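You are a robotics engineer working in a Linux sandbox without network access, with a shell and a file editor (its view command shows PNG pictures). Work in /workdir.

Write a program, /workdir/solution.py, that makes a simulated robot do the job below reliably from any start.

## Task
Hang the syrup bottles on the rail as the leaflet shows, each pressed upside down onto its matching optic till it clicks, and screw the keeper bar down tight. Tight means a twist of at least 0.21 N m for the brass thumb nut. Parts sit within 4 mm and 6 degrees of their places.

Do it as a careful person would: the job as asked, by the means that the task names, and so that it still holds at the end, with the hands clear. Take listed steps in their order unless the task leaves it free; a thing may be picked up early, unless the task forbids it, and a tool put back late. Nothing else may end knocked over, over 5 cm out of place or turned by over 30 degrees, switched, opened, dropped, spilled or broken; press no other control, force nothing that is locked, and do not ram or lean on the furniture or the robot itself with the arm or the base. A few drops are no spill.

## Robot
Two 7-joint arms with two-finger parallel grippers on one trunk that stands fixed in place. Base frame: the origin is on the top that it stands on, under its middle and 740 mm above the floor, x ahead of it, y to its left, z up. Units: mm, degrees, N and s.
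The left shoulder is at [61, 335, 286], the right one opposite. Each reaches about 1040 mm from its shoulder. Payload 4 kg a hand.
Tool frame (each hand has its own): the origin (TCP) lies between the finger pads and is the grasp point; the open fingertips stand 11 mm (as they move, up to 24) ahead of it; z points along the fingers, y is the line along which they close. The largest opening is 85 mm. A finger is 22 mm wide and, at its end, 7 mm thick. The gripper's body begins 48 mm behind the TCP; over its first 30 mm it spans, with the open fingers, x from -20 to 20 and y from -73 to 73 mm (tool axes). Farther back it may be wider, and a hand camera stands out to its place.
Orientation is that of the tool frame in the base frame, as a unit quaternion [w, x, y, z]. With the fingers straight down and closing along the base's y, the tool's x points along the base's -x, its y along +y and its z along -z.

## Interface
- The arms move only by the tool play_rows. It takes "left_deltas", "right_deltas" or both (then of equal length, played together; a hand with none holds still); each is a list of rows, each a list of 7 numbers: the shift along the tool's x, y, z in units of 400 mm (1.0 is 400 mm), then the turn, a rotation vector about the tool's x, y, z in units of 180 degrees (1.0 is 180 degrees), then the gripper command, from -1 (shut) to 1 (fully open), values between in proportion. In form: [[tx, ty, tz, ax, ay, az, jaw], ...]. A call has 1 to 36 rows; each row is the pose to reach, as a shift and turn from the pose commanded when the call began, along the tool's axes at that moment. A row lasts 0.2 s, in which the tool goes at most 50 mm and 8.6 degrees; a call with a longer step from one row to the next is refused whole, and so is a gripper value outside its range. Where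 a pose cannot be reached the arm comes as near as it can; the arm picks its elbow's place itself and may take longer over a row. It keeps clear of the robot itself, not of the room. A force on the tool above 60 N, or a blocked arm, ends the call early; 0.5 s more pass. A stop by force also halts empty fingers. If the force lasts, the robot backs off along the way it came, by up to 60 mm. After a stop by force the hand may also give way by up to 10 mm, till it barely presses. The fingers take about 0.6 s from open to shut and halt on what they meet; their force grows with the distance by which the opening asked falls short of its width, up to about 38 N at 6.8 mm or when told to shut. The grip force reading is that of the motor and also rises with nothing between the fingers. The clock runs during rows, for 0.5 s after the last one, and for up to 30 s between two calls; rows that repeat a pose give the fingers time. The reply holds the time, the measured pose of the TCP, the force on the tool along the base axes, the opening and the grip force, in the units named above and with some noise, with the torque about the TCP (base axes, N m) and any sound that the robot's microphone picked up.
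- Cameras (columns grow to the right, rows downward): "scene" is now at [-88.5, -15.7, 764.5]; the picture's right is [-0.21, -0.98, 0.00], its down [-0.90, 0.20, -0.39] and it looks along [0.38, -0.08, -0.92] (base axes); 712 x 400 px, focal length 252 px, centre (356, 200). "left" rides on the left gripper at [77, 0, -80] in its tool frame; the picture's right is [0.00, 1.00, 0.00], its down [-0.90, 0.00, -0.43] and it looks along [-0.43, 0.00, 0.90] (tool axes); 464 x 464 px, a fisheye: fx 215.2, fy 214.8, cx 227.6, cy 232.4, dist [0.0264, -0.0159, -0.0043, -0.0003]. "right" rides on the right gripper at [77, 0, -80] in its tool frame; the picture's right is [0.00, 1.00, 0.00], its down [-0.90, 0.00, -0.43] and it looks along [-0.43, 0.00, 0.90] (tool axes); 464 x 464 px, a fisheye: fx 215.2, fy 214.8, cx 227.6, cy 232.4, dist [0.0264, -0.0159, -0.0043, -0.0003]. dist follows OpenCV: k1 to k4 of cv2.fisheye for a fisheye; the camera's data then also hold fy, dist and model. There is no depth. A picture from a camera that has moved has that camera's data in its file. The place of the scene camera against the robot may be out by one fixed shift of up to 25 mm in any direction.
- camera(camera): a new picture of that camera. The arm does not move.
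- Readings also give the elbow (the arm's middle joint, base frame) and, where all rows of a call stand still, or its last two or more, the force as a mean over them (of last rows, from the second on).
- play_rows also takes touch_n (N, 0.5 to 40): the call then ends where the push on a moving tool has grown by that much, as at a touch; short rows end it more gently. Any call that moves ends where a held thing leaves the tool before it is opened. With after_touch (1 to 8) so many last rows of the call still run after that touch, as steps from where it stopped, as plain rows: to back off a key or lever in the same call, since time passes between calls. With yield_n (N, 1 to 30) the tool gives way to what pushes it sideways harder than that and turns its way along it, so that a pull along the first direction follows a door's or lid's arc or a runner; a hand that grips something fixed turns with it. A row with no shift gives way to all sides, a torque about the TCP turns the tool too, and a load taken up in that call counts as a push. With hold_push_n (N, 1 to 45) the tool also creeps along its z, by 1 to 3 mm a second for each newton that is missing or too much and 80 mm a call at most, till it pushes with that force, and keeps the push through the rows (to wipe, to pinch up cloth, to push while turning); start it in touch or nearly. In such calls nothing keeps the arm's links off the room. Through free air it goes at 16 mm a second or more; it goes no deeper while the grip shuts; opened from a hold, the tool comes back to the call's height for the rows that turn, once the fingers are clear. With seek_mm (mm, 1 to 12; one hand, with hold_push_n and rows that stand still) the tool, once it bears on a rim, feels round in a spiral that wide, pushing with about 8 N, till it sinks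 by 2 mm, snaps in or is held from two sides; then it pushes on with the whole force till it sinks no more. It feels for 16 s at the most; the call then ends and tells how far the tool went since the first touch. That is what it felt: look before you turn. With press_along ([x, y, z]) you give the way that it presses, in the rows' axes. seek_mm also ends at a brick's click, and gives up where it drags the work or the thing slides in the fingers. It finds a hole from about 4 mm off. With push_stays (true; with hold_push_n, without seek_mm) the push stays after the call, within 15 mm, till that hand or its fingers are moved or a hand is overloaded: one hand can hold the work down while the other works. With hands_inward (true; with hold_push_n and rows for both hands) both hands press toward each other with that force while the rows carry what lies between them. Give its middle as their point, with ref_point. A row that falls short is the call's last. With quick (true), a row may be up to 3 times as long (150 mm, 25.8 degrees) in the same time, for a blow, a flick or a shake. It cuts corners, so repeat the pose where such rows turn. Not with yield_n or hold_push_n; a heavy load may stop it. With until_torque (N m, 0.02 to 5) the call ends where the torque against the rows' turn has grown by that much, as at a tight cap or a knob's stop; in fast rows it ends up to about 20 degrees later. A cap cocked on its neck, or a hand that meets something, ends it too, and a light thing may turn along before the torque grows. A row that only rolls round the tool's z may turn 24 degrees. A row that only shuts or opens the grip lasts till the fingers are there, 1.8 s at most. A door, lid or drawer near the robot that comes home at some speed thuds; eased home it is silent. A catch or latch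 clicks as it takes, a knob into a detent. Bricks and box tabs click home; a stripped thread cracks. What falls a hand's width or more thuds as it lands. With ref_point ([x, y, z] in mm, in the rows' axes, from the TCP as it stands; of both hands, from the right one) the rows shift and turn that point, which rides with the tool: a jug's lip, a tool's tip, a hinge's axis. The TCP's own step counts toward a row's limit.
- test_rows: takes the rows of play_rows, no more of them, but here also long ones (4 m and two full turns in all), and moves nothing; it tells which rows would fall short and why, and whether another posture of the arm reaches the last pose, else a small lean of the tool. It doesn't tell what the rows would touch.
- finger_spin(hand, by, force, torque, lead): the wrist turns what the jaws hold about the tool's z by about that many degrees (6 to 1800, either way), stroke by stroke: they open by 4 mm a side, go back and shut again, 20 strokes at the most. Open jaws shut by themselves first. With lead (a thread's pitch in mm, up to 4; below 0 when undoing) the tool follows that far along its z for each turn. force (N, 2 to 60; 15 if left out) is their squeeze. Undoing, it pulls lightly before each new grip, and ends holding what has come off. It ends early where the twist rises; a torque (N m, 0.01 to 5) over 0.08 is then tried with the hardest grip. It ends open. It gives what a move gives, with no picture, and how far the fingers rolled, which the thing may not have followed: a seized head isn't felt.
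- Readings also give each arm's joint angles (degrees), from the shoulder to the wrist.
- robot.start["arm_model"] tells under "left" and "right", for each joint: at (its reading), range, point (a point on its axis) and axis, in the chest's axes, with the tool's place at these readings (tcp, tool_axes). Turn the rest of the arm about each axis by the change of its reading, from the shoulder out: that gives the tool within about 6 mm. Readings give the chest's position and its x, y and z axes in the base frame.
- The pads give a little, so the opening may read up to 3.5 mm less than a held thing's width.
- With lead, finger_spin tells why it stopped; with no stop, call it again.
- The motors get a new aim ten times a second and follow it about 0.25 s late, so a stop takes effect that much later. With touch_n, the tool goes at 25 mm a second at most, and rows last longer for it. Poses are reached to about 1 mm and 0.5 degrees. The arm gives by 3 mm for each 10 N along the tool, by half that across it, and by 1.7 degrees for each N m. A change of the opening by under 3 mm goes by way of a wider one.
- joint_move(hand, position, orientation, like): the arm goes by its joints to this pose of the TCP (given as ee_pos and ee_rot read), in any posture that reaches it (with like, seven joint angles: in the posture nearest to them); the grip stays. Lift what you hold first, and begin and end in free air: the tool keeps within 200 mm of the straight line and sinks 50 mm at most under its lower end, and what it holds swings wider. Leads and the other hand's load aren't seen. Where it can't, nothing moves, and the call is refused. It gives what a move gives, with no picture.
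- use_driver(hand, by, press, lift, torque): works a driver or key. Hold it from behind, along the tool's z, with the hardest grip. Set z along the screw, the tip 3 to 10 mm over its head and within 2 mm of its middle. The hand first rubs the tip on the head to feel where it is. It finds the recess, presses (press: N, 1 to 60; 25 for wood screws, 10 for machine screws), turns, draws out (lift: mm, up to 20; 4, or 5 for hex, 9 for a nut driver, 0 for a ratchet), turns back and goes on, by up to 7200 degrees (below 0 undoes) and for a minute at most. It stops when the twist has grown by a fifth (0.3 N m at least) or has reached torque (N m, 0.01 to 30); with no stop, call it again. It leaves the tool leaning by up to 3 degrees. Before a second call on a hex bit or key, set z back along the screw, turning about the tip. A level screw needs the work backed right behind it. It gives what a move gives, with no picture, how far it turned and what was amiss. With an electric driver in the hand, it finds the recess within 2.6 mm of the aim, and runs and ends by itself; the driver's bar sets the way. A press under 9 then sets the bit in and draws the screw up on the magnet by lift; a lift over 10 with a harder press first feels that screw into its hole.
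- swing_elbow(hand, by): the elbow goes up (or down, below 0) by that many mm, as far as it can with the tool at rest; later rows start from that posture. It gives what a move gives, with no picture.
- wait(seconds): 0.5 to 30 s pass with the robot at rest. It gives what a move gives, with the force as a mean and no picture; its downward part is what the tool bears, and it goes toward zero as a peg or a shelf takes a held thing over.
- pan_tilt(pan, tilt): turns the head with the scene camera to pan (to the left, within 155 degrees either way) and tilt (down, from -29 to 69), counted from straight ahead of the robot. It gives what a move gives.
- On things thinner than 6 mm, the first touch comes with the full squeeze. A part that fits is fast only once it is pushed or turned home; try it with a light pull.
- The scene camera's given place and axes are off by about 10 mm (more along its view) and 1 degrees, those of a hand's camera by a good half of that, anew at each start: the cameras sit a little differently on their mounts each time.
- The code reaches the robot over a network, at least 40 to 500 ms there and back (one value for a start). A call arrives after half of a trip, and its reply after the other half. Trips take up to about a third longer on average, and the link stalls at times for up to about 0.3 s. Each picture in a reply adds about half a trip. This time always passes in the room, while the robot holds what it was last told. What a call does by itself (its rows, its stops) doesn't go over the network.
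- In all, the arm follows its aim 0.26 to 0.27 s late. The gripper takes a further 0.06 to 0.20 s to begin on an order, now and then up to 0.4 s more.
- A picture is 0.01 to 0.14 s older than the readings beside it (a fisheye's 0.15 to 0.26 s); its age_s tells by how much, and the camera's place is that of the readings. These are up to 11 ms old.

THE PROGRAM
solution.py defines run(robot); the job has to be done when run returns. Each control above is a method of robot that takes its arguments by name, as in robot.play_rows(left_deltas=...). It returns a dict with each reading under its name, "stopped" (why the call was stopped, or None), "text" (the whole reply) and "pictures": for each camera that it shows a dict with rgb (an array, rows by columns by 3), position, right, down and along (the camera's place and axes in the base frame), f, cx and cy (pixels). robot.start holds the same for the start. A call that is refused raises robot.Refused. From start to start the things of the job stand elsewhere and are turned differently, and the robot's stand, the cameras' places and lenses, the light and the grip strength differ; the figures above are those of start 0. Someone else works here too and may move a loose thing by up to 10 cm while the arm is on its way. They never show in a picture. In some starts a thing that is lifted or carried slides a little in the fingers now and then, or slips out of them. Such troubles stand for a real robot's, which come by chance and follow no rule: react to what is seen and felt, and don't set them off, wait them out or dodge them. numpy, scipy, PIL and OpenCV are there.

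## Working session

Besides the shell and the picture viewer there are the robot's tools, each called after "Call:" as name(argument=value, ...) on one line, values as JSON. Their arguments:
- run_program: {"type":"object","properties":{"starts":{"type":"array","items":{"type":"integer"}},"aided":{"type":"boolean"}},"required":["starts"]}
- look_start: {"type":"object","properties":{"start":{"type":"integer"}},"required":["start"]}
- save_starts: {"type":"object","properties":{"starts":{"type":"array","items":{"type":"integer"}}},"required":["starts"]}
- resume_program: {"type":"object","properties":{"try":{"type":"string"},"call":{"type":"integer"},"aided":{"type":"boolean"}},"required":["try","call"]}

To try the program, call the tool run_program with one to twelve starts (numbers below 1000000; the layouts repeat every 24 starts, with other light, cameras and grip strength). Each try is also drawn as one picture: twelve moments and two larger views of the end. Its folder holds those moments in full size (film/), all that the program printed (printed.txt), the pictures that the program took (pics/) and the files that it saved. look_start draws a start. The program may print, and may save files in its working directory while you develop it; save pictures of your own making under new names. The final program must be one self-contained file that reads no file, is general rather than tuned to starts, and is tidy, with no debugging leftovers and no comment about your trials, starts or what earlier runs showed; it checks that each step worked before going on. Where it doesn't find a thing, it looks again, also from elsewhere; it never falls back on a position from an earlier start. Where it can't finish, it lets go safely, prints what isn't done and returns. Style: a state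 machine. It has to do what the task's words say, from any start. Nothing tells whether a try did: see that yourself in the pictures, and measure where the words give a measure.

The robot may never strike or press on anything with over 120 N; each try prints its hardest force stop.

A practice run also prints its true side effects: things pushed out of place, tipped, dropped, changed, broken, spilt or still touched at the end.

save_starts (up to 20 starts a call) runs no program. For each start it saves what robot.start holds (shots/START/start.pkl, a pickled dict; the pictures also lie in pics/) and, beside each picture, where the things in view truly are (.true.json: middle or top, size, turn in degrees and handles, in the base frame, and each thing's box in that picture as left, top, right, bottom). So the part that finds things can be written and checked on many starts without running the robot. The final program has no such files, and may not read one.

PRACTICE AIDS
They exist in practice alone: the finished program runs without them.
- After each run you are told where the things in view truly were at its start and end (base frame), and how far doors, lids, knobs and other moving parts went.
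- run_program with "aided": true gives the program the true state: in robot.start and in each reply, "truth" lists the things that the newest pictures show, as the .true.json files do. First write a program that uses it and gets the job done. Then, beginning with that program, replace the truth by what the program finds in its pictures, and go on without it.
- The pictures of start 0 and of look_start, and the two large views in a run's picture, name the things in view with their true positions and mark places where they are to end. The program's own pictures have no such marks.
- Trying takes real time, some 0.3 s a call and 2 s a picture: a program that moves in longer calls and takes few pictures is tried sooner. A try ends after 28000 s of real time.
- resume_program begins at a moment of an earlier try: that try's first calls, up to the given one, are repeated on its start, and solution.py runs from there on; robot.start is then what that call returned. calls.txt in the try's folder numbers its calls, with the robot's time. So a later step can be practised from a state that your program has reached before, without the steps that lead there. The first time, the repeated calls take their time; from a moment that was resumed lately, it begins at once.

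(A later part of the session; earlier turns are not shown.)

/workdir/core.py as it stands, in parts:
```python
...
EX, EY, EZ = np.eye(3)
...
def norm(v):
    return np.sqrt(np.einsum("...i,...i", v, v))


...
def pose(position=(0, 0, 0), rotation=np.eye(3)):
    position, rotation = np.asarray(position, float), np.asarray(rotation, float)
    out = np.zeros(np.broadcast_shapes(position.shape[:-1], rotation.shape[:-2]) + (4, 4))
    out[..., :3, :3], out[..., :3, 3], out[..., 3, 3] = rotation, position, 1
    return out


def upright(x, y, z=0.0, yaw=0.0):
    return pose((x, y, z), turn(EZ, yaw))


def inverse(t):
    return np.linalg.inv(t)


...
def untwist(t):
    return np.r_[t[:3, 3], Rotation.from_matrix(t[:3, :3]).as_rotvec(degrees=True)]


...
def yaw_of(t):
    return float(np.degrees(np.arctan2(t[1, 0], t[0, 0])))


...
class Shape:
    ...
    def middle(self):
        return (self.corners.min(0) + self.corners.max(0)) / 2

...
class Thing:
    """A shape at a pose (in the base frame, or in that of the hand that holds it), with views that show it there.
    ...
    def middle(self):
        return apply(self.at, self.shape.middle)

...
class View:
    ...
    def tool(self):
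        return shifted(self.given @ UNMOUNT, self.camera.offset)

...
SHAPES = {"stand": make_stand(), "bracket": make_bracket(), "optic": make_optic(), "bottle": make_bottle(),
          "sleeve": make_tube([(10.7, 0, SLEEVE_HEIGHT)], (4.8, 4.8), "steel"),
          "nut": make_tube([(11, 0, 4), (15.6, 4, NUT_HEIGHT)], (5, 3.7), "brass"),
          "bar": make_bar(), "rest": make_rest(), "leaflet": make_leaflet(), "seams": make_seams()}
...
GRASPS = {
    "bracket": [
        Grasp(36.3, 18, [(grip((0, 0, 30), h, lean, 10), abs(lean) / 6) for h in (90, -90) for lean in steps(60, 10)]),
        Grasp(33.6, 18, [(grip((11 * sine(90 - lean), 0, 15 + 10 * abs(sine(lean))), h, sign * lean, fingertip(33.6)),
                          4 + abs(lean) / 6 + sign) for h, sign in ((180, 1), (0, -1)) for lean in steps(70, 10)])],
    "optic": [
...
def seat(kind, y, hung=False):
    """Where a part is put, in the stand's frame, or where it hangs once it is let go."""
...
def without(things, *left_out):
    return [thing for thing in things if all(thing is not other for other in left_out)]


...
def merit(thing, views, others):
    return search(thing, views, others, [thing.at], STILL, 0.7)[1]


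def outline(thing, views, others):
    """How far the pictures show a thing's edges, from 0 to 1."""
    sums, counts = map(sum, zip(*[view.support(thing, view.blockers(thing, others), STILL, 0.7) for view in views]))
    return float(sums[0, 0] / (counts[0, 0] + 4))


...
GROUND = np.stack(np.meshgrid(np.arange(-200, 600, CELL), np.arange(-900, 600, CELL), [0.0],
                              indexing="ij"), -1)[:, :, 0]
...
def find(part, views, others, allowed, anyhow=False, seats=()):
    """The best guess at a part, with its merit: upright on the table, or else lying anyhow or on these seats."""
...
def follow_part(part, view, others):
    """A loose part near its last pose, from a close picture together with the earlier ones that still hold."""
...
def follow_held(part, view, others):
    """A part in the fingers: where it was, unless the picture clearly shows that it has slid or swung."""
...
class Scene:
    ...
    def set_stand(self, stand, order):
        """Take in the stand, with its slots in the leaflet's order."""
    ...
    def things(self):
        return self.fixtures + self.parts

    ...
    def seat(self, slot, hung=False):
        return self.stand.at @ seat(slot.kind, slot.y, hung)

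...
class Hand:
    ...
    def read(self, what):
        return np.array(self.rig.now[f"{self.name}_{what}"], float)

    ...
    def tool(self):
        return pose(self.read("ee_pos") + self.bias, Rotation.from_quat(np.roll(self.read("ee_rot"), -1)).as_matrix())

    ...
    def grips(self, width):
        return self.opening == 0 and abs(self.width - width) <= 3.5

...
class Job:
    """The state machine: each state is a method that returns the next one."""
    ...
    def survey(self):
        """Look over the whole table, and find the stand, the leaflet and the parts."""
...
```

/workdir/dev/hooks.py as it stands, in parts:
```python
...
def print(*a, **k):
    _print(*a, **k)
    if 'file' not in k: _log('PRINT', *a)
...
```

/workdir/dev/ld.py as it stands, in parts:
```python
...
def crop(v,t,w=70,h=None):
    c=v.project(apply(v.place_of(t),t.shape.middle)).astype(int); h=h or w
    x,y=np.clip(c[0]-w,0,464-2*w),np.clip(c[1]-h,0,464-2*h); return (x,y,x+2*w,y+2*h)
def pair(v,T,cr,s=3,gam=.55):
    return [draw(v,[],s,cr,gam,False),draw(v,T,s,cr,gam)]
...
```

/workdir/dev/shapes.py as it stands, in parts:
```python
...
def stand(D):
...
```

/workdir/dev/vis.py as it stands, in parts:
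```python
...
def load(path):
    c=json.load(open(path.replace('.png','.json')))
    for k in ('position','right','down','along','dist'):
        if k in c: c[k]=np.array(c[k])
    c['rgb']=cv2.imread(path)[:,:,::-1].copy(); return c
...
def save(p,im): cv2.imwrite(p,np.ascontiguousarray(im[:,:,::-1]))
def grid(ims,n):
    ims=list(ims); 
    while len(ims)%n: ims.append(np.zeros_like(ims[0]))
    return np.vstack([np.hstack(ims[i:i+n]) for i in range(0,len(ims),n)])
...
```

View /workdir/runs/034_start105/film.png

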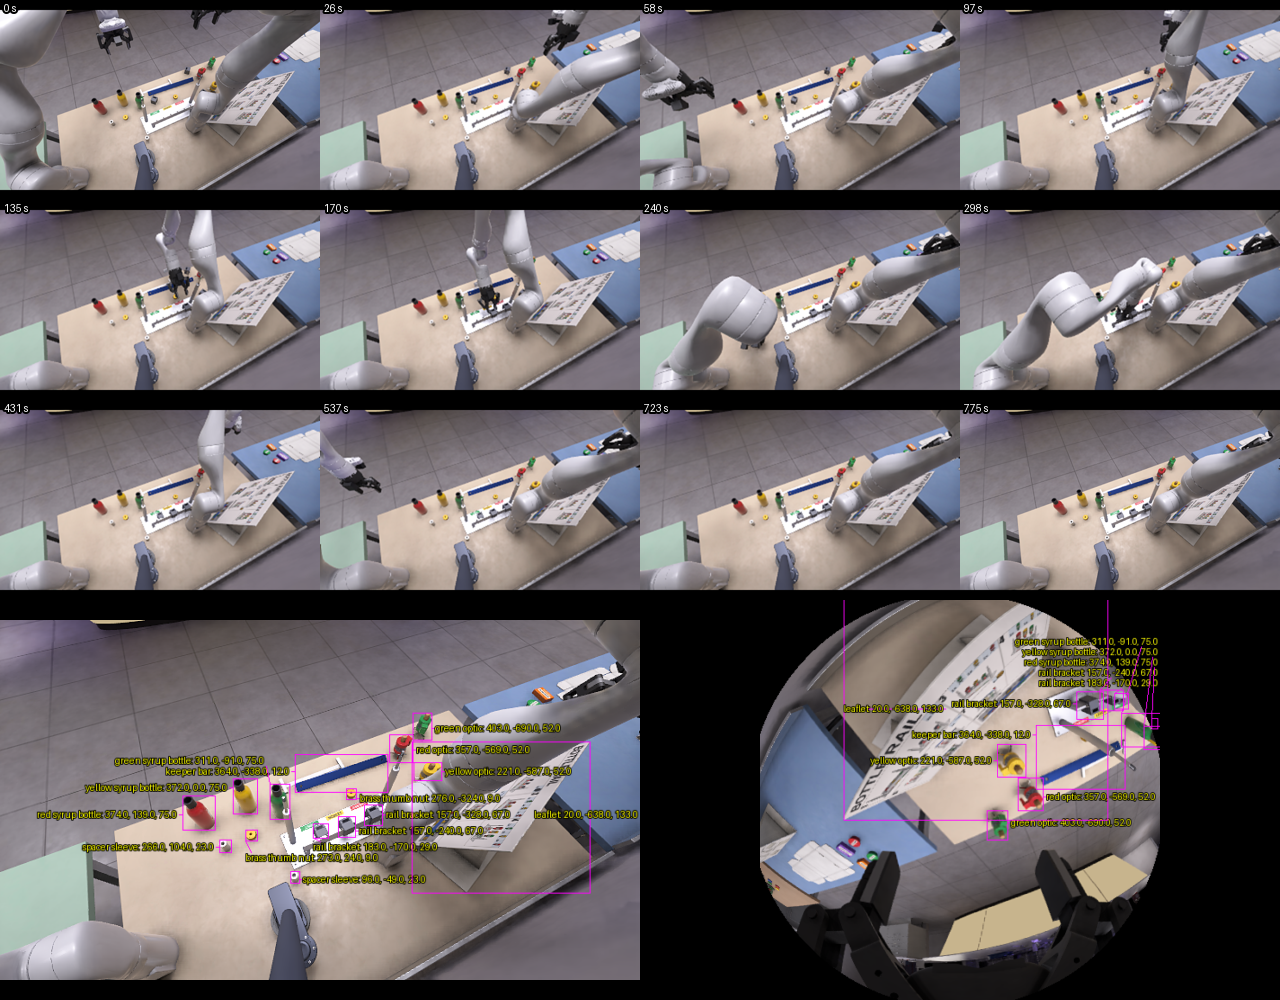

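```bash
cd /workdir; sed -n 1,322p src/i_find.py; cat src/h_fit.py
```

```text
SURE, LIKELY, PRESENT, FAINT = 0.6, 0.53, 0.45, 0.33
BY_MERIT = operator.itemgetter(1)
CELL = 4.0
GROUND = np.stack(np.meshgrid(np.arange(-200, 600, CELL), np.arange(-900, 600, CELL), [0.0],
                              indexing="ij"), -1)[:, :, 0]


def rough_calibration(view):
    """Learn a camera's place from the finger pads in its picture, and the table's hue in it."""
    edges = pads(view.hand)
    at, _ = search(edges, [view], [], [np.eye(4)], lattice((16, 2), (16, 2), (24, 2.5)), blur=2.0)
    at, _ = search(edges, [view], [], [at], lattice((3, 0.75), (3, 0.75), (4.5, 1.5)))
    view.camera.mount = pose(-at[:3, 3] @ MOUNT[:3, :3])
    fit({edges: [0.01] * 6}, [view], [], cameras=[view.camera])
    points = view.tool[:3, 3] * [0, 1, 0] + 280 * EX + lattice((100, 10), (200, 10))
    red, blue = view.hues
    view.camera.table_hue = float(np.median(
        sample(blue - red, view.project(points[view.in_sight(points, [view.screen])]))))


def chart(views, tone, z, known=(), floor=0.0):
    """How far the views agree that each place of the ground grid has this tone at this height, but for known things."""
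    points = (GROUND + z * EZ).reshape(-1, 3)
    total, weight = np.zeros(len(points)), np.full(len(points), 0.05)
    for view in views:
        pixels = view.project(points)
        w = np.minimum(view.scale(points), 0.6) * sample(view.clear(known, floor), pixels)
        total, weight = total + w * view.tone(tone, pixels), weight + w
    return np.float32(total / weight).reshape(GROUND.shape[:2])


def spread(image, x, y=None):
    return cv2.GaussianBlur(image, (0, 0), (y or x) / CELL, sigmaY=x / CELL)


def peaks(image, count, apart):
    top = (image == ndimage.maximum_filter(image, int(2 * apart / CELL) + 1)) & (image > 0.1 * image.max())
    return GROUND[top][np.argsort(-image[top])[:count]]


def best_of(thing, views, others, trials, freedom=ON_TABLE, blur=1.5):
    """Search each trial (seeds, moves), fit the most promising ones, and return the best thing with its merit."""
    found = sorted((search(thing, views, others, *trial, blur) for trial in trials), key=BY_MERIT, reverse=True)
    best = (None, -1.0)
    for at, rough in found[:3]:
        if rough > found[0][1] - 0.05:
            candidate = thing.moved(at)
            candidate.views = list(views)
            fit({candidate: freedom}, views, others)
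            best = max(best, (candidate, merit(candidate, views, others)), key=BY_MERIT)
    return best


def find_stand(views, others):
    """The stand, by its three labels in a row."""
    labels = [spread(chart(views, colour, PLATE_TOP), 9, 14) for colour in COLOURS]
    cells = int(PITCH / CELL)
    rows = np.max([np.roll(a, cells, 1) * b * np.roll(c, -cells, 1)
                   for a, b, c in itertools.permutations(labels)], axis=0)
    trials = [([upright(*label, yaw) @ upright(-47, 0) for yaw in range(-10, 11, 2)], lattice((9, 3), (15, 3)))
              for label in peaks(rows, 2, 60)]
    return best_of(Thing("stand", SHAPES["stand"], np.eye(4)), views, others, trials, blur=2.0)


def read_labels(stand, views):
    """Where each colour belongs along the rail."""
    def strength(colour, y):
        points = apply(stand.at, (47, y, PLATE_TOP) + lattice((6, 2), (28, 2)))
        return sum(view.tone(colour, view.project(points)) @ view.in_sight(points, [view.screen], stand)
                   for view in views)

    strengths = {(colour, y): strength(colour, y) for colour in COLOURS for y in (-PITCH, 0, PITCH)}
    return dict(max((list(zip(COLOURS, ys)) for ys in itertools.permutations((-PITCH, 0, PITCH))),
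                    key=lambda order: sum(strengths[place] for place in order)))


def find_leaflet(views, others):
    """The leaflet's board, by the red and the green bottle in its view from above."""
    red, green = (spread(chart(views, colour, 36), 16) for colour in ("red", "green"))
    pairs = np.roll(red, 11, 1) * np.roll(green, -11, 1) * (clearance(others, GROUND + 30 * EZ) > 30)
    lean = pose((17, -101, 6.8), turn(EY, -30))
    trials = [([upright(*panel, yaw) @ lean for yaw in range(-24, 41, 4)], lattice((24, 6), (24, 6)))
              for panel in peaks(pairs ** 0.25, 5, 50)]
    return best_of(Thing("leaflet", SHAPES["leaflet"], np.eye(4)), views, others, trials, blur=2.0)


def clearance(things, points):
    flat = points.reshape(-1, 3)
    return np.min([t.shape.distance(apply(inverse(t.at), flat)) for t in things], axis=0).reshape(points.shape[:-1])


def load_gaps(part, poses, things):
    """How far each of the balls that hold a part keeps from these things, with the part at these poses."""
    balls = LOAD_BALLS[part.kind]
    return clearance(things, apply(poses, balls[:, :3])) - balls[:, 3]


def inset(stand, points):
    """How far points lie inside the edges of the table on which the stand is."""
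    x, y, _ = np.moveaxis(apply(inverse(stand.at), points), -1, 0)
    return np.min([x - TABLE_BACK, TABLE_FRONT - x, TABLE_SIDE - np.abs(y)], axis=0)


def floor_at(points, others):
    """The height of what lies under points: the table, or the stand's plate."""
    x, y, _ = np.moveaxis(apply(inverse(next(t for t in others if t.kind == "stand").at), points), -1, 0)
    return PLATE_TOP * ((np.abs(x) < PLATE_X) & (np.abs(y) < PLATE_Y))


def plausible(guess, others):
    """A guess at a loose part has no merit if it would stick in another thing; grey on grey, only its edges count."""
    part, merit_found = guess
    if (load_gaps(part, part.at, others) < -0.7 * LOAD_BALLS[part.kind][:, 3]).any():
        return None, 0.0
    if part.kind in ("bracket", "sleeve") and floor_at(part.middle, others):
        return part, min(merit_found, outline(part, part.views, others) - 0.08)
    return guess


def sightings(image, radius, z, others, count):
    """The places of a chart at which a spot of this radius shows, and where other things leave room at this height."""
    image = spread(image, 0.6 * radius) - spread(image, 1.8 * radius)
    lit = image > 0
    image[lit] *= clearance(others, GROUND[lit] + z * EZ) > 9
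    return peaks(image, count, max(12, 1.5 * radius))


# For each kind: the tone that gives it away, that tone's height and radius, and the step in which its turn is tried.
STANDING_SIGNS = {"bottle": ("own", 100, 20, 360), "optic": ("own", 77, 19, 20), "bracket": ("grey", 38, 16, 15),
                  "sleeve": ("bore", 45, 5, 360), "nut": ("bore", 18, 5, 360)}
# The same for a fallen part, and the heights along its own axis at which that tone gathers.
FALLEN_SIGNS = {"bottle": ("own", 30, 22, (12, 55, 98)), "optic": ("own", 26, 19, (42, 70)),
                "bracket": ("grey", 30, 16, (21,)), "sleeve": ("grey", 18, 11, (22,)), "nut": ("yellow", 18, 13, (10,))}


def find_standing(part, views, others, allowed):
    """A part that stands on the table, anywhere on the allowed cells of the ground grid."""
    tone, z, radius, step = STANDING_SIGNS[part.kind]
    image, best = chart(views, part.tone(tone), z) * allowed, (None, 0.0)
    for place in sightings(image, radius, z * (tone != "bore"), others, 8 if tone == "bore" else 4):
        near = nearest_views(place + z * EZ, views, others)
        turns = [upright(*place, yaw) for yaw in range(0, 360, 3 * step)]
        at, _ = search(part, near, others, turns, lattice((15, 3), (15, 3)), 2.0)
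        turns = [at @ upright(0, 0, 0, yaw) for yaw in range(0, 360, step)]
        guess = best_of(part, near, others, [(turns, lattice((4, 2), (4, 2)))])
        best = max(best, plausible(guess, others), key=BY_MERIT)
        if best[1] > SURE:
            break
    return best


def lay(part, views, others, place, heights, reach):
    """The best of all ways in which a part can lie near a place, with one of these heights of its axis over it."""
    place, trials = np.r_[place[:2], floor_at(place, others)], []
    for lie, height in itertools.product([np.eye(4), *LIES[part.kind]], heights):
        marked = shifted(lie, -apply(lie, height * EZ) * [1, 1, 0])
        seeds = [upright(*place, yaw) @ marked for yaw in range(0, 360, 15)]
        at, _ = search(part, views[:2], others, seeds, lattice((reach, 3), (reach, 3)), 2.0)
        trials.append((swung(part.moved(at), steps(8, 4)), lattice((3, 1.5), (3, 1.5))))
    best = best_of(part, views, others, trials, FALLEN)
    leaning = best_of(part, views, others, [([best[0].at], STILL)], LEANING) if len(views) > 1 else best
    return plausible(leaning if leaning[1] > best[1] + 0.04 else best, others)


def which_way_up(bracket, views, others):
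    """A bracket is nearly a cube: of its poses with the same outline, the one that best accounts for slot and seams."""
    def evidence(guess):
        seams = Thing("seams", SHAPES["seams"], guess.at)
        return explained(guess, views, others) + 1.5 * explained(seams, views, others, stretch(guess.at[:3, 2], 2, 0.4))

    floor = upright(*bracket.middle[:2], bracket.shape.lowest(bracket.at))
    seeds = [floor @ bracket.shape.resting(r) for r in bracket.at[:3, :3] @ Rotation.create_group("O").as_matrix()]
    return max((best_of(bracket, views, others, [([seed], lattice((2, 1), (2, 1)))], FALLEN)[0] for seed in seeds),
               key=evidence)


def either_way_up(nut, views, others, margin=0.0):
    """A nut as it is, or turned over if its collar then accounts for more of the pictures by this margin."""
    moves, freedom = ((lattice((3, 1), (0, 1), (3, 1)), IN_FINGERS) if nut.hand
                      else (lattice((6, 1.5), (6, 1.5)), ON_TABLE))
    over, _ = best_of(nut, views, others, [([nut.at @ pose(NUT_HEIGHT * EZ, OVERTURNED)], moves)], freedom)
    return over if explained(over, views, others) > explained(nut, views, others) + margin else nut


def find_fallen(part, views, others, allowed):
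    """A part that lies anyhow on the table or on the stand's plate: where it was last, or where its tone shows."""
    tone, z, radius, heights = FALLEN_SIGNS[part.kind]
    charts = [chart(views, part.tone(tone), z, others, 0 if tone == "grey" else PLATE_TOP + 0.9)]
    if tone == "grey":
        charts.append(chart(views, "busy", z, others, PLATE_TOP + 0.9) * (floor_at(GROUND, others) > 0))
    if part.at is not None and part.shape.lowest(part.at) < 30:
        charts.insert(0, np.float32(norm((GROUND - part.middle)[..., :2]) < CELL))
    best = (None, 0.0)
    for place in np.vstack([sightings(image * allowed, radius, z, others, 3) for image in charts]):
        near = nearest_views(place + z * EZ, views, others, 3)
        best = max(best, lay(part, near, others, place, heights, 12), key=BY_MERIT)
        if best[1] > SURE:
            break
    return best


def swung(part, yaws):
    """A part's poses when it is turned about the upright through its middle."""
    return [part.pivot @ upright(0, 0, 0, yaw) @ inverse(part.pivot) @ part.at for yaw in yaws]


def find_on_seat(part, views, others, seat_pose):
    """A part that has dropped onto its seat, or part of the way."""
    near = nearest_views(apply(seat_pose, part.shape.middle), views, others, 3)
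    half = OVERLAP[part.kind] / 2
    return best_of(part, near, others, [([shifted(seat_pose, half * EZ)], stretch(EZ, half, half / 12))], IN_PLACE)


def find_on_rail(part, views, others, seat_pose):
    """A part that has been pushed along the rail."""
    near = nearest_views(apply(seat_pose, part.shape.middle), views, others, 3)
    rail = upright(*seat_pose[:2, 3], RAIL_TOP, yaw_of(seat_pose))
    moves = lattice((0, 1), (50, 2), (5, 2.5)) @ rail[:3, :3].T
    trials = [([rail @ pose(5 * EZ, turn(EX, tilt)) @ inverse(rail) @ seat_pose], moves) for tilt in steps(16, 8)]
    return best_of(part, near, others, trials, ALONG_RAIL)


# How the hues of a bottle's glass differ from those of its label.
TINTS = {"green": (-0.23, -0.25), "yellow": (0.14, -0.55), "red": (0.42, -0.03)}


def turn_to_label(bottle, views, others):
    """The bottle's pose, turned about its axis so that its label lies as seen, and how clearly that shows."""
    angles, heights, tint = np.arange(0, 360, 2), np.arange(30, 73, 6), np.array(TINTS[bottle.colour])
    normals = turn(EZ, angles) @ EX
    points = apply(bottle.at, (24.4 * normals[:, None] + heights[:, None] * EZ).reshape(-1, 3))
    outward = np.repeat(normals @ bottle.at[:3, :3].T, len(heights), 0)
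    evidence = np.zeros(len(angles))
    for view in views:
        toward = unit(view.eye[:3, 3] - points)
        facing = np.sum(toward * outward, 1)
        weight = ramp(facing / norm(np.cross(toward, bottle.at[:3, 2])), 0.3, 0.7) * facing * view.scale(points) ** 2
        weight *= view.in_sight(points, view.blockers(bottle, others))
        paper = view.camera.table_hue * np.array([-0.45, 0.5]) - [0.02, 0]
        depth = (sample(np.dstack(view.hues), view.project(points)) - paper) @ tint / (tint @ tint)
        evidence += (weight * np.clip(1 - 2.2 * depth, -1, 1)).reshape(len(angles), -1).mean(1)
    fits = (np.abs(wrap(angles[:, None] - angles)) <= LABEL_ARC) @ evidence
    best = angles[fits.argmax()]
    return bottle.at @ upright(0, 0, 0, best), fits.max() - fits[np.abs(wrap(angles - best)) >= 10].max()


def lettering(bottle, view, others):
    """The print on a bottle's label as a picture shows it, unrolled, with a column for each degree."""
    normals, heights, at = turn(EZ, steps(76, 1)) @ EX, np.arange(32, 70, 0.5), view.place_of(bottle)
    points = apply(at, (24.4 * normals + heights[:, None, None] * EZ).reshape(-1, 3))
    facing = np.sum(unit(view.eye[:3, 3] - points).reshape(len(heights), -1, 3) * (normals @ at[:3, :3].T), -1)
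    seen = view.in_sight(points, view.blockers(bottle, others)).reshape(facing.shape) * ramp(facing, 0.15, 0.4)
    grey = np.log(sample(np.float32(view.rgb).mean(2), view.project(points)) + 8).reshape(facing.shape)
    return seen * (cv2.blur(grey, (3, 5)) - cv2.blur(grey, (21, 5)))


def label_turn(before, after):
    """By how many degrees a bottle has turned about its axis between two letterings, if that shows clearly."""
    turns = steps(20, 1)
    match = np.max([[np.sum(before * np.roll(after, (up, -by), (0, 1))) for by in turns] for up in steps(6, 1)], axis=0)
    best = turns[match.argmax()]
    return best if abs(best) > 2 and match.max() > 0.45 * np.linalg.norm(before) * np.linalg.norm(after) else 0


def lay_bar(bar, views, others, level, moves):
    """The bar near a level pose: flat on its rest or on the table, tipped off its rest, or else lying anyhow."""
    lies = [level @ pose(z * EZ, turn(EY, roll)) @ pose(-bar.shape.middle)
            for z, roll in ((16, 0), (4, 0), (11.5, 32), (11.5, -32))]
    best = max((best_of(bar, views, others, [([lie], moves)], BAR_ON_TABLE) for lie in lies), key=BY_MERIT)
    anyhow = best_of(bar, views, others, [([best[0].at], STILL)], BAR_ANYHOW)
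    return anyhow if anyhow[1] > best[1] + 0.04 else best


def find_bar(bar, views, others, allowed):
    """The bar, by its long patch of blue."""
    blobs, count = ndimage.label((chart(views, "blue", 16) * allowed) > 0.3)
    if not count:
        return None, 0.0
    points = GROUND[blobs == np.bincount(blobs.ravel())[1:].argmax() + 1]
    along = np.linalg.svd(points - points.mean(0), full_matrices=False)[2][0]
    reach = points @ along
    middle = points.mean(0) + along * ((reach.max() + reach.min()) / 2 - reach.mean())
    level = upright(*middle[:2], 0, wrap(np.degrees(np.arctan2(along[1], along[0])) - 90, 180))
    return lay_bar(bar, nearest_views(middle, views, others, 6), others, level, lattice((6, 2), (12, 3)))


def squared(part):
    """A part's pose without the slight lean that a fit leaves, if it stands or lies flat."""
    if part.kind == "bar":
        return part.at if is_tipped(part) else levelled(part)
    return upright(*part.at[:2, 3], 0, yaw_of(part.at)) if part.at[2, 2] > 0.997 and abs(part.at[2, 3]) < 3 else part.at


def find(part, views, others, allowed, anyhow=False, seats=()):
    """The best guess at a part, with its merit: upright on the table, or else lying anyhow or on these seats."""
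    finders = [find_bar] if part.kind == "bar" else [find_standing] + [find_fallen] * anyhow
    found, merit_found = max((finder(part, views, others, allowed) for finder in finders), key=BY_MERIT)
    if anyhow and part.kind in ("bracket", "nut") and merit_found > PRESENT:
        found = (which_way_up if part.kind == "bracket" else either_way_up)(found, found.views, others)
    guesses = [(found, merit_found)] + [find_on_seat(part, views, others, seat_pose) for seat_pose in seats]
    if part.kind in ON_RAIL[:2] and max(guesses, key=BY_MERIT)[1] < SURE:
        guesses += [find_on_rail(part, views, others, seat_pose) for seat_pose in seats]
    found, merit_found = max(guesses, key=BY_MERIT)
    if found:
        found.at = squared(found)
    if found and part.kind == "bottle":
        found.at, _ = turn_to_label(found, views, others)
    return found, merit_found


def find_rest(bar, views, others):
    """The bar's rest, near the bar."""
    rest = Thing("rest", SHAPES["rest"], np.eye(4))
    near = nearest_views(bar.middle, views, others)
    trials = [([upright(*bar.middle[:2]) @ upright(x, 0)], lattice((3, 3), (120, 4))) for x in steps(72, 9)]
    return best_of(rest, near, others, trials)


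def calibrate(views, things, others):
    """Fit both cameras' mounts together with the finger pads and these things on the table."""
    cameras = list({view.camera: None for view in views})
    free = {thing: ON_TABLE for thing in things} | {pads(camera.hand): AT_HAND for camera in cameras}
STILL = np.zeros((1, 3))
# How far a pose may be off, along and about the axes of the thing's pivot.
ON_TABLE = (10, 10, 0.05, 0.02, 0.02, 10)
FALLEN = (10, 10, 1, 1.5, 1.5, 10)
LEANING = (10, 10, 4, 15, 15, 10)
BAR_ON_TABLE = (5, 5, 0.5, 0.3, 2, 3)
BAR_ANYHOW = (5, 5, 3, 2, 8, 3)
IN_PLACE = (2, 2, 0.7, 0.3, 0.3, 0.5)
ALONG_RAIL = (1, 10, 3, 8, 1, 1)
IN_FINGERS = (0.4, 0.02, 0.4, 0.01, 0.3, 0.01)
SLID = (1.5, 0.02, 1.5, 0.01, 1.5, 0.01)
AT_HAND = (0.15, 0.15, 0.15, 0.05, 0.05, 0.05)
CAMERA_FREEDOM = (5, 5, 8, 0.7, 0.7, 0.7, 0.5, 0.5, 0.3)
AS_SEEN = (0.4, 0.4, 0.4, 0.01, 0.3, 0.01)


def lattice(*spans):
    """Shifts on a grid; each span is (half width, step)."""
    axes = [np.arange(-int(half / step), int(half / step) + 1) * step for half, step in spans]
    return np.stack(np.meshgrid(*axes, *[[0.0]] * (3 - len(spans))), -1).reshape(-1, 3)


def stretch(way, half, step):
    """Shifts along one line."""
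    return lattice((half, step))[:, :1] * unit(way)


def without(things, *left_out):
    return [thing for thing in things if all(thing is not other for other in left_out)]


def search(thing, views, others, seeds, moves, blur=1.2):
    """The best pose among the seeds and their moves, and how well the views bear it out, from 0 to 1."""
    slack = norm(moves).max() + max(norm(apply(seed, thing.shape.middle) - apply(seeds[0], thing.shape.middle))
                                    for seed in seeds)
    blockers = [view.blockers(thing.moved(seeds[0]), without(others, thing), slack) for view in views]
    merits = []
    for seed in seeds:
        sums, counts = map(sum, zip(*[view.support(thing.moved(seed), near, moves, blur)
                                      for view, near in zip(views, blockers)]))
        edges, patches = sums / (counts + [[4], [1]])
        merits.append(0.6 * edges + 0.4 * patches if thing.shape.patches else edges)
    i, j = np.unravel_index(np.argmax(merits), (len(seeds), len(moves)))
    return shifted(seeds[i], moves[j]), float(merits[i][j])


def merit(thing, views, others):
    return search(thing, views, others, [thing.at], STILL, 0.7)[1]


def outline(thing, views, others):
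    """How far the pictures show a thing's edges, from 0 to 1."""
    sums, counts = map(sum, zip(*[view.support(thing, view.blockers(thing, others), STILL, 0.7) for view in views]))
    return float(sums[0, 0] / (counts[0, 0] + 4))


def explained(thing, views, others, moves=STILL):
    """How much of the pictures' edges a thing accounts for, less the edges that it claims in vain."""
    supports = [view.support(thing, view.blockers(thing, others), moves, 0.7) for view in views]
    return sum((sums[0] - 0.35 * counts[0]).max() for sums, counts in supports)


def sharpness(point, view, others):
    """The pixels to the millimetre with which a view shows this point, less for what hides it."""
    points = point + lattice((12, 12), (12, 12))
    blockers = view.blockers(Thing("point", SHAPES["nut"], pose(point)), others)
    return (view.in_sight(points, blockers).mean() + 0.01) * view.scale(point)


def close_ups(part, views, others):
    """How many of the views show a part's middle or its top from near by."""
    return sum(max(sharpness(part.middle + z * EZ, view, others) for z in (0, 25)) > 0.62 for view in views)


def nearest_views(point, views, others, count=4):
    """The views that show this point best."""
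    return sorted(views, key=lambda view: -sharpness(point, view, others))[:count]


def edge_terms(view, thing, others, reach):
    """Edge misses in pixels, their weights, and how a twist of the thing or a change of the camera changes them."""
    points, pixels, normals = view.edges(thing, view.blockers(thing, others))
    if not len(points):
        return np.zeros(0), np.zeros(0), np.zeros((0, 6)), np.zeros((0, 9))
    miss, weight = view.match(pixels, normals, reach)
    p = apply(inverse(view.eye), points)
    slope = np.column_stack([np.sum((view.lens(p + 0.01 * e) - pixels) * normals, 1) / 0.01 for e in np.eye(3)])
    pivot, in_base = view.tool if thing.hand else thing.pivot, slope @ view.eye[:3, :3].T
    own = in_base @ pivot[:3, :3]
    return (miss, weight / (1 + (miss / (0.25 * reach)) ** 2),
            np.hstack([own, np.radians(np.cross(apply(inverse(pivot), points), own))]),
            -np.hstack([slope, np.radians(np.cross(p, slope)), in_base * (not thing.hand)]))


def fit(free, views, others, reaches=(3, 3, 2, 2, 1.5, 1.5), cameras=()):
    """Draw the things onto the pictures' edges, each within its freedom, and correct the named cameras with them."""
    things, split = list(free), 6 * len(free)
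    spread = np.concatenate([*free.values(), *[CAMERA_FREEDOM] * len(cameras)])
    gone = np.concatenate([np.zeros(split), *[np.r_[untwist(camera.mount), camera.offset] for camera in cameras]])
    for reach in reaches:
        h, g = np.diag(spread ** -2.0), -gone / spread ** 2
        for (i, thing), view in itertools.product(enumerate(things), views):
            if thing.hand in (None, view.hand):
                miss, weight, by_thing, by_camera = edge_terms(view, thing, [*without(others, *things), *things], reach)
                j = np.hstack([np.kron(np.arange(len(things)) == i, by_thing),
                               *[by_camera * (camera is view.camera) for camera in cameras]])
                h, g = h + j.T @ (j * weight[:, None]), g + j.T @ (weight * miss)
        change = np.linalg.solve(h, g)
        gone += change
        for thing, step in zip(things, change[:split].reshape(-1, 6)):
            thing.at = thing.pivot @ twist(step) @ inverse(thing.pivot) @ thing.at
        for camera, step in zip(cameras, change[split:].reshape(-1, 9)):
            camera.mount, camera.offset = camera.mount @ twist(step[:6]), camera.offset + step[6:]
```

```bash
cd /workdir; export OMP_NUM_THREADS=1 OPENBLAS_NUM_THREADS=1
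cat > dev/q7.py <<'EOF'
from dev.ld import *
class R:
    class Refused(Exception): pass
def rebuild(run):
    P=sorted(glob.glob(f'runs/{run}/pics/*t.png')); f=f'dev/scenes/re_{run}.pkl'
    r=R(); r.start=pickle.load(open('shots/0/start.pkl','rb')); j=Job(r); S=j.scene
    C={n:h.camera for n,h in j.rig.hands.items()}
    if not os.path.exists(f):
        r.start['pictures']['left'],r.start['pictures']['right']=V.load(P[0]),V.load(P[1])
        it=iter(P[2:]); j.pilot.engage=lambda n:n; j.pilot.look_from=lambda *a:lv(next(it),C); j.survey()
        pickle.dump(([(t.kind,t.at,t.colour) for t in S.things[4:]],{n:(c.mount,c.offset,c.table_hue) for n,c in C.items()},{s.colour:s.y for s in S.slots if s.kind=='optic'}),open(f,'wb'))
        return rebuild(run)
    T,cs,order=pickle.load(open(f,'rb')); T=[Thing(k,SHAPES[k],at,c) for k,at,c in T]
    S.set_stand(T[0],order); S.fixtures+=[t for t in T if t.kind in('leaflet','rest')]; S.parts=[t for t in T if t.kind not in('stand','leaflet','rest')]
    for n,c in C.items(): c.mount,c.offset,c.table_hue=cs[n]
    return j,S,C,P
if __name__=='__main__':
    j,S,C,P=rebuild('034_start105'); print(S.stand.at[:3,3],yaw_of(S.stand.at),[(untwist(c.mount),c.offset) for c in C.values()])
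    B=[p for p in S.parts if p.kind=='bracket']; print([(b.middle,yaw_of(b.at)) for b in B])
    B.sort(key=lambda b:b.middle[0]); b=B[0]
    for p,s in zip(B[1:],[s for s in S.slots[:3] if s.y<1]): p.at=S.seat(s); s.part=p
    ims=[]
    v=lv(P[16],C,54.3); f,m=follow_part(b,v,without(S.things,b)); print('16',f.middle,yaw_of(f.at),m); b.at=f.at; ims+=pair(v,S.things,crop(v,b,55))
    for i in (18,19):
        v=lv(P[i],C,54.3 if i==18 else 51.6); f,m=find(b,[v],without(S.things,b),S.free_ground&(norm((GROUND-[145,115,0])[...,:2])<50)); print(i,f.middle,yaw_of(f.at),m); b.at=f.at; ims+=pair(v,S.things,crop(v,b,55))
    g=GRASPS['bracket'][1]; k=np.argmin([norm(untwist(inverse(v.tool@pose(60*EZ))@b.at@x)) for x in g.grips]); print(k,untwist(inverse(v.tool@pose(60*EZ))@b.at@g.grips[k]))
    b.at=inverse(g.grips[k]); b.hand='left'
    for i in (20,21,22,23,24,25,26,27,28):
        v=lv(P[i],C,35); f,m=follow_held(b,v,without(S.things,b)); b.at=f.at; print(i,round(m,2),untwist(b.at@g.grips[k]),(v.tool@b.at-S.seat(S.slots[0]))[:3,3])
        if i in(21,22,27): ims+=pair(v,S.things,crop(v,b,55))
    V.save('v/a.png',V.grid(ims,4))
EOF
python -m dev.q7
```

```text
[ 179.99 -240.47   -0.02] -0.012092785212560207 [(array([-1.69, -3.04,  8.25,  0.12,  0.2 ,  0.27]), array([-0.48,  0.45,  0.43])), (array([-7.56, -7.08, 12.24, -0.57,  0.  , -0.04]), array([ 0.47, -0.47, -0.45]))]
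[(array([ 220.98, -499.25,   21.01]), -71.58700901812837), (array([ 306.56, -183.18,   21.  ]), -46.564283936996276), (array([ 435.41, -508.66,   21.01]), 46.99977670014427)]
16 [ 220.36 -498.91   21.  ] -70.69841469080994 0.7957520291105732
18 [141.39 119.55  21.  ] 60.38155176907186 0.7901790953991459
19 [141.45 119.69  21.  ] 59.11205236363532 0.748556342869855
20 [  3.87   2.95   0.82 -30.9    0.21  85.14]
20 0.38 [-1.87 -0.   -1.53  0.    0.13  0.  ] [ 0.34 -8.38 56.91]
21 0.36 [-1.82 -0.   -1.55  0.    0.16  0.  ] [ 1.15 -9.28 43.39]
22 0.42 [-3.45 -0.   -3.11  0.    0.09  0.  ] [  1.35 -11.49  50.61]
23 0.42 [-3.42 -0.   -3.09  0.    0.03 -0.  ] [ -0.28 -10.24  57.62]
24 0.42 [-3.4  -0.   -3.08  0.   -0.01 -0.  ] [  1.07 -11.05  45.32]
25 0.47 [-3.4   0.   -2.87  0.   -0.06 -0.  ] [ -0.75 -11.88  50.98]
26 0.43 [-3.44  0.   -2.92  0.   -0.11 -0.  ] [  0.46 -10.35  57.6 ]
27 0.42 [-3.4   0.   -2.78  0.   -0.16 -0.  ] [ -0.36 -11.77  45.08]
28 0.46 [-3.41  0.   -2.99  0.   -0.19 -0.  ] [ -0.03 -11.68  49.5 ]
```

View /workdir/v/a.png

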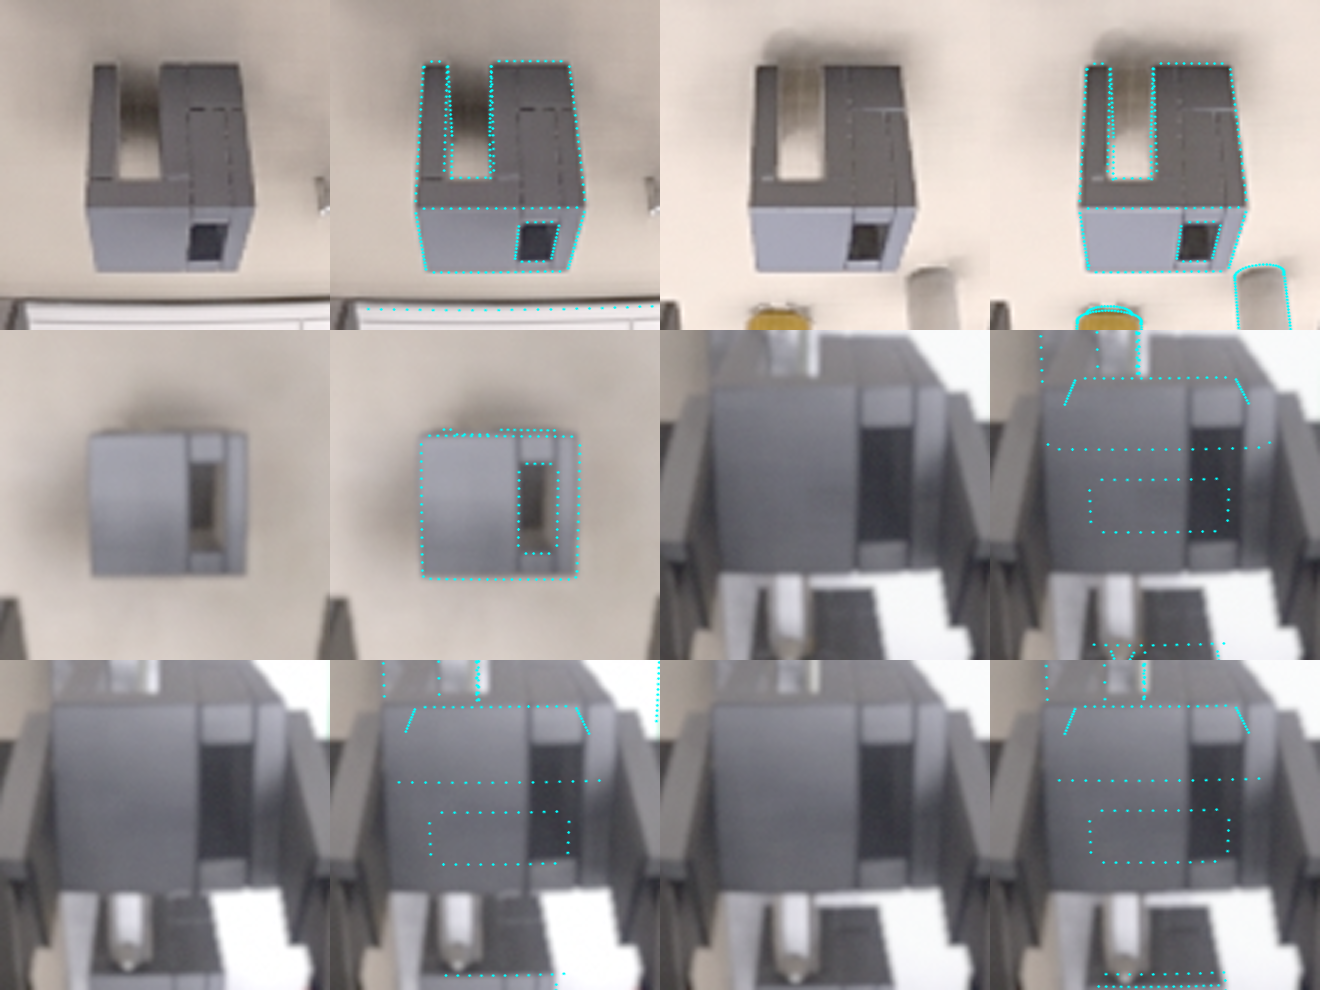

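```bash
cd /workdir; export OMP_NUM_THREADS=1 OPENBLAS_NUM_THREADS=1; grep -n -i "peg\|pin\b\|RAIL_TOP.*=\|SLOT_TOP.*=\|SLOT_X.*=" src/d_parts.py; sed -n '/^def make_stand/,/^def /p' src/d_parts.py
python - <<'EOF'
s=open('dev/q7.py').read()
s=s.replace("GRASPS['bracket'][1]","GRASPS['bracket'][0]").replace("lv(P[i],C,35)","lv(P[i],C,37.5)").replace("if i in(21,22,27): ims+=pair(v,S.things,crop(v,b,55))","if i==20: ims=[]\n        if i in(20,21,22,27): ims+=pair(v,S.things,crop(v,b,82),2)")
s=s.replace("    V.save('v/a.png'","""    b.hand=None; b.at=upright(183,-170,8,-1)@pose(-b.shape.middle*[1,1,0])
    for i in (29,34,36,37):
        v=lv(P[i],C); ims+=pair(v,S.things,crop(v,b,41),4); print(i,merit(b,[v],without(S.things,b)),outline(b,[v],without(S.things,b)))
    V.save('v/a.png'""")
open('dev/q7.py','w').write(s)
EOF
python -m dev.q7
```

```text
3:RAIL_X, RAIL_TOP = -29.0, 80.4
6:BRACKET_BACK, BRACKET_FRONT, BRACKET_TOP, SLOT_X, SLOT_TOP, POCKET_X = -18.7, 17.6, 42.0, -7.3, 34.3, 8.2
def make_stand():
    s = Shape(4.0)
    s.box((-PLATE_X, PLATE_X), (-PLATE_Y, PLATE_Y), (0, PLATE_TOP), edges="")
    rectangle(s, (-PLATE_X, PLATE_X), (-PLATE_Y, PLATE_Y), PLATE_TOP)
    s.box((RAIL_X - 4.4, RAIL_X + 4.4), (-140, 140), (40.7, RAIL_TOP))
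    for side in (1, -1):
        at = (POST_X, POST_Y * side)
        s.box((RAIL_X - 8, RAIL_X + 8), (124 * side, 140 * side), (PLATE_TOP, 40.7), edges="")
        s.lathe([(10, 8), (10, POST_TOP)], at)
        s.spacing = 2.0
        s.lathe([(4, POST_TOP), (4, STUD_TOP)], at)
        s.ring(10, POST_TOP, at)
        s.ring(4, STUD_TOP, at)
        s.spacing = 4.0
    s.spacing = 2.0
    for y in (-PITCH, 0, PITCH):
        rectangle(s, (39, 55.2), (y - 30.6, y + 30.6), PLATE_TOP)
        s.box((39, 55.2), (y - 30.6, y + 30.6), (0, PLATE_TOP + 0.2), edges="")
        rectangle(s, RAIL_X + 4.4, (y - 17, y + 17), (45.3, 75.2))
        s.paint("vivid", [42, 52], [y - 27, y + 27], [PLATE_TOP])
        s.paint("vivid", [RAIL_X + 4.4], [y - 10, y + 10], [52, 68])
        s.paint("plain", [28, 47], [y - 44, y + 44], [PLATE_TOP])
        for side in (-20.7, 20.7):
            s.lathe([(4, RAIL_TOP), (1.7, 88.5)], (RAIL_X, y + side))
    return s


def make_bracket():
[ 179.99 -240.47   -0.02] -0.012092785212560207 [(array([-1.69, -3.04,  8.25,  0.12,  0.2 ,  0.27]), array([-0.48,  0.45,  0.43])), (array([-7.56, -7.08, 12.24, -0.57,  0.  , -0.04]), array([ 0.47, -0.47, -0.45]))]
[(array([ 220.98, -499.25,   21.01]), -71.58700901812837), (array([ 306.56, -183.18,   21.  ]), -46.564283936996276), (array([ 435.41, -508.66,   21.01]), 46.99977670014427)]
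16 [ 220.36 -498.91   21.  ] -70.69841469080994 0.7957520291105732
18 [141.39 119.55  21.  ] 60.38155176907186 0.7901790953991459
19 [141.45 119.69  21.  ] 59.11205236363532 0.748556342869855
8 [ 0.45  0.46  0.29 -0.27  0.19  0.51]
20 0.61 [-2.41  0.    6.77 -0.    0.08  0.  ] [ 0.37 -0.19 49.59]
21 0.71 [-2.02  0.01  6.4  -0.    0.26  0.  ] [ 1.16 -0.85 36.47]
22 0.71 [-1.98  0.01  6.19 -0.    0.34  0.  ] [ 1.35 -0.87 43.06]
23 0.69 [-1.9   0.01  6.03 -0.    0.4   0.  ] [-0.27  0.45 50.25]
24 0.71 [-1.73  0.02  5.85 -0.    0.43  0.  ] [ 1.08 -0.24 38.19]
25 0.69 [-1.68  0.02  5.78 -0.    0.44  0.  ] [-0.73 -1.06 44.14]
26 0.7 [-1.62  0.03  5.72 -0.    0.42  0.  ] [ 0.48  0.57 50.8 ]
27 0.72 [-1.55  0.03  5.63 -0.    0.42  0.  ] [-0.33 -0.86 38.5 ]
28 0.69 [-1.48  0.04  5.57 -0.    0.42  0.  ] [ 0.03 -0.65 42.77]
29 0.6868080443840687 0.5565250382788463
34 0.7402816690545256 0.6336734914193434
36 0.8267912482927648 0.753148812514085
37 0.3910337098938753 0.5530508030049045
```

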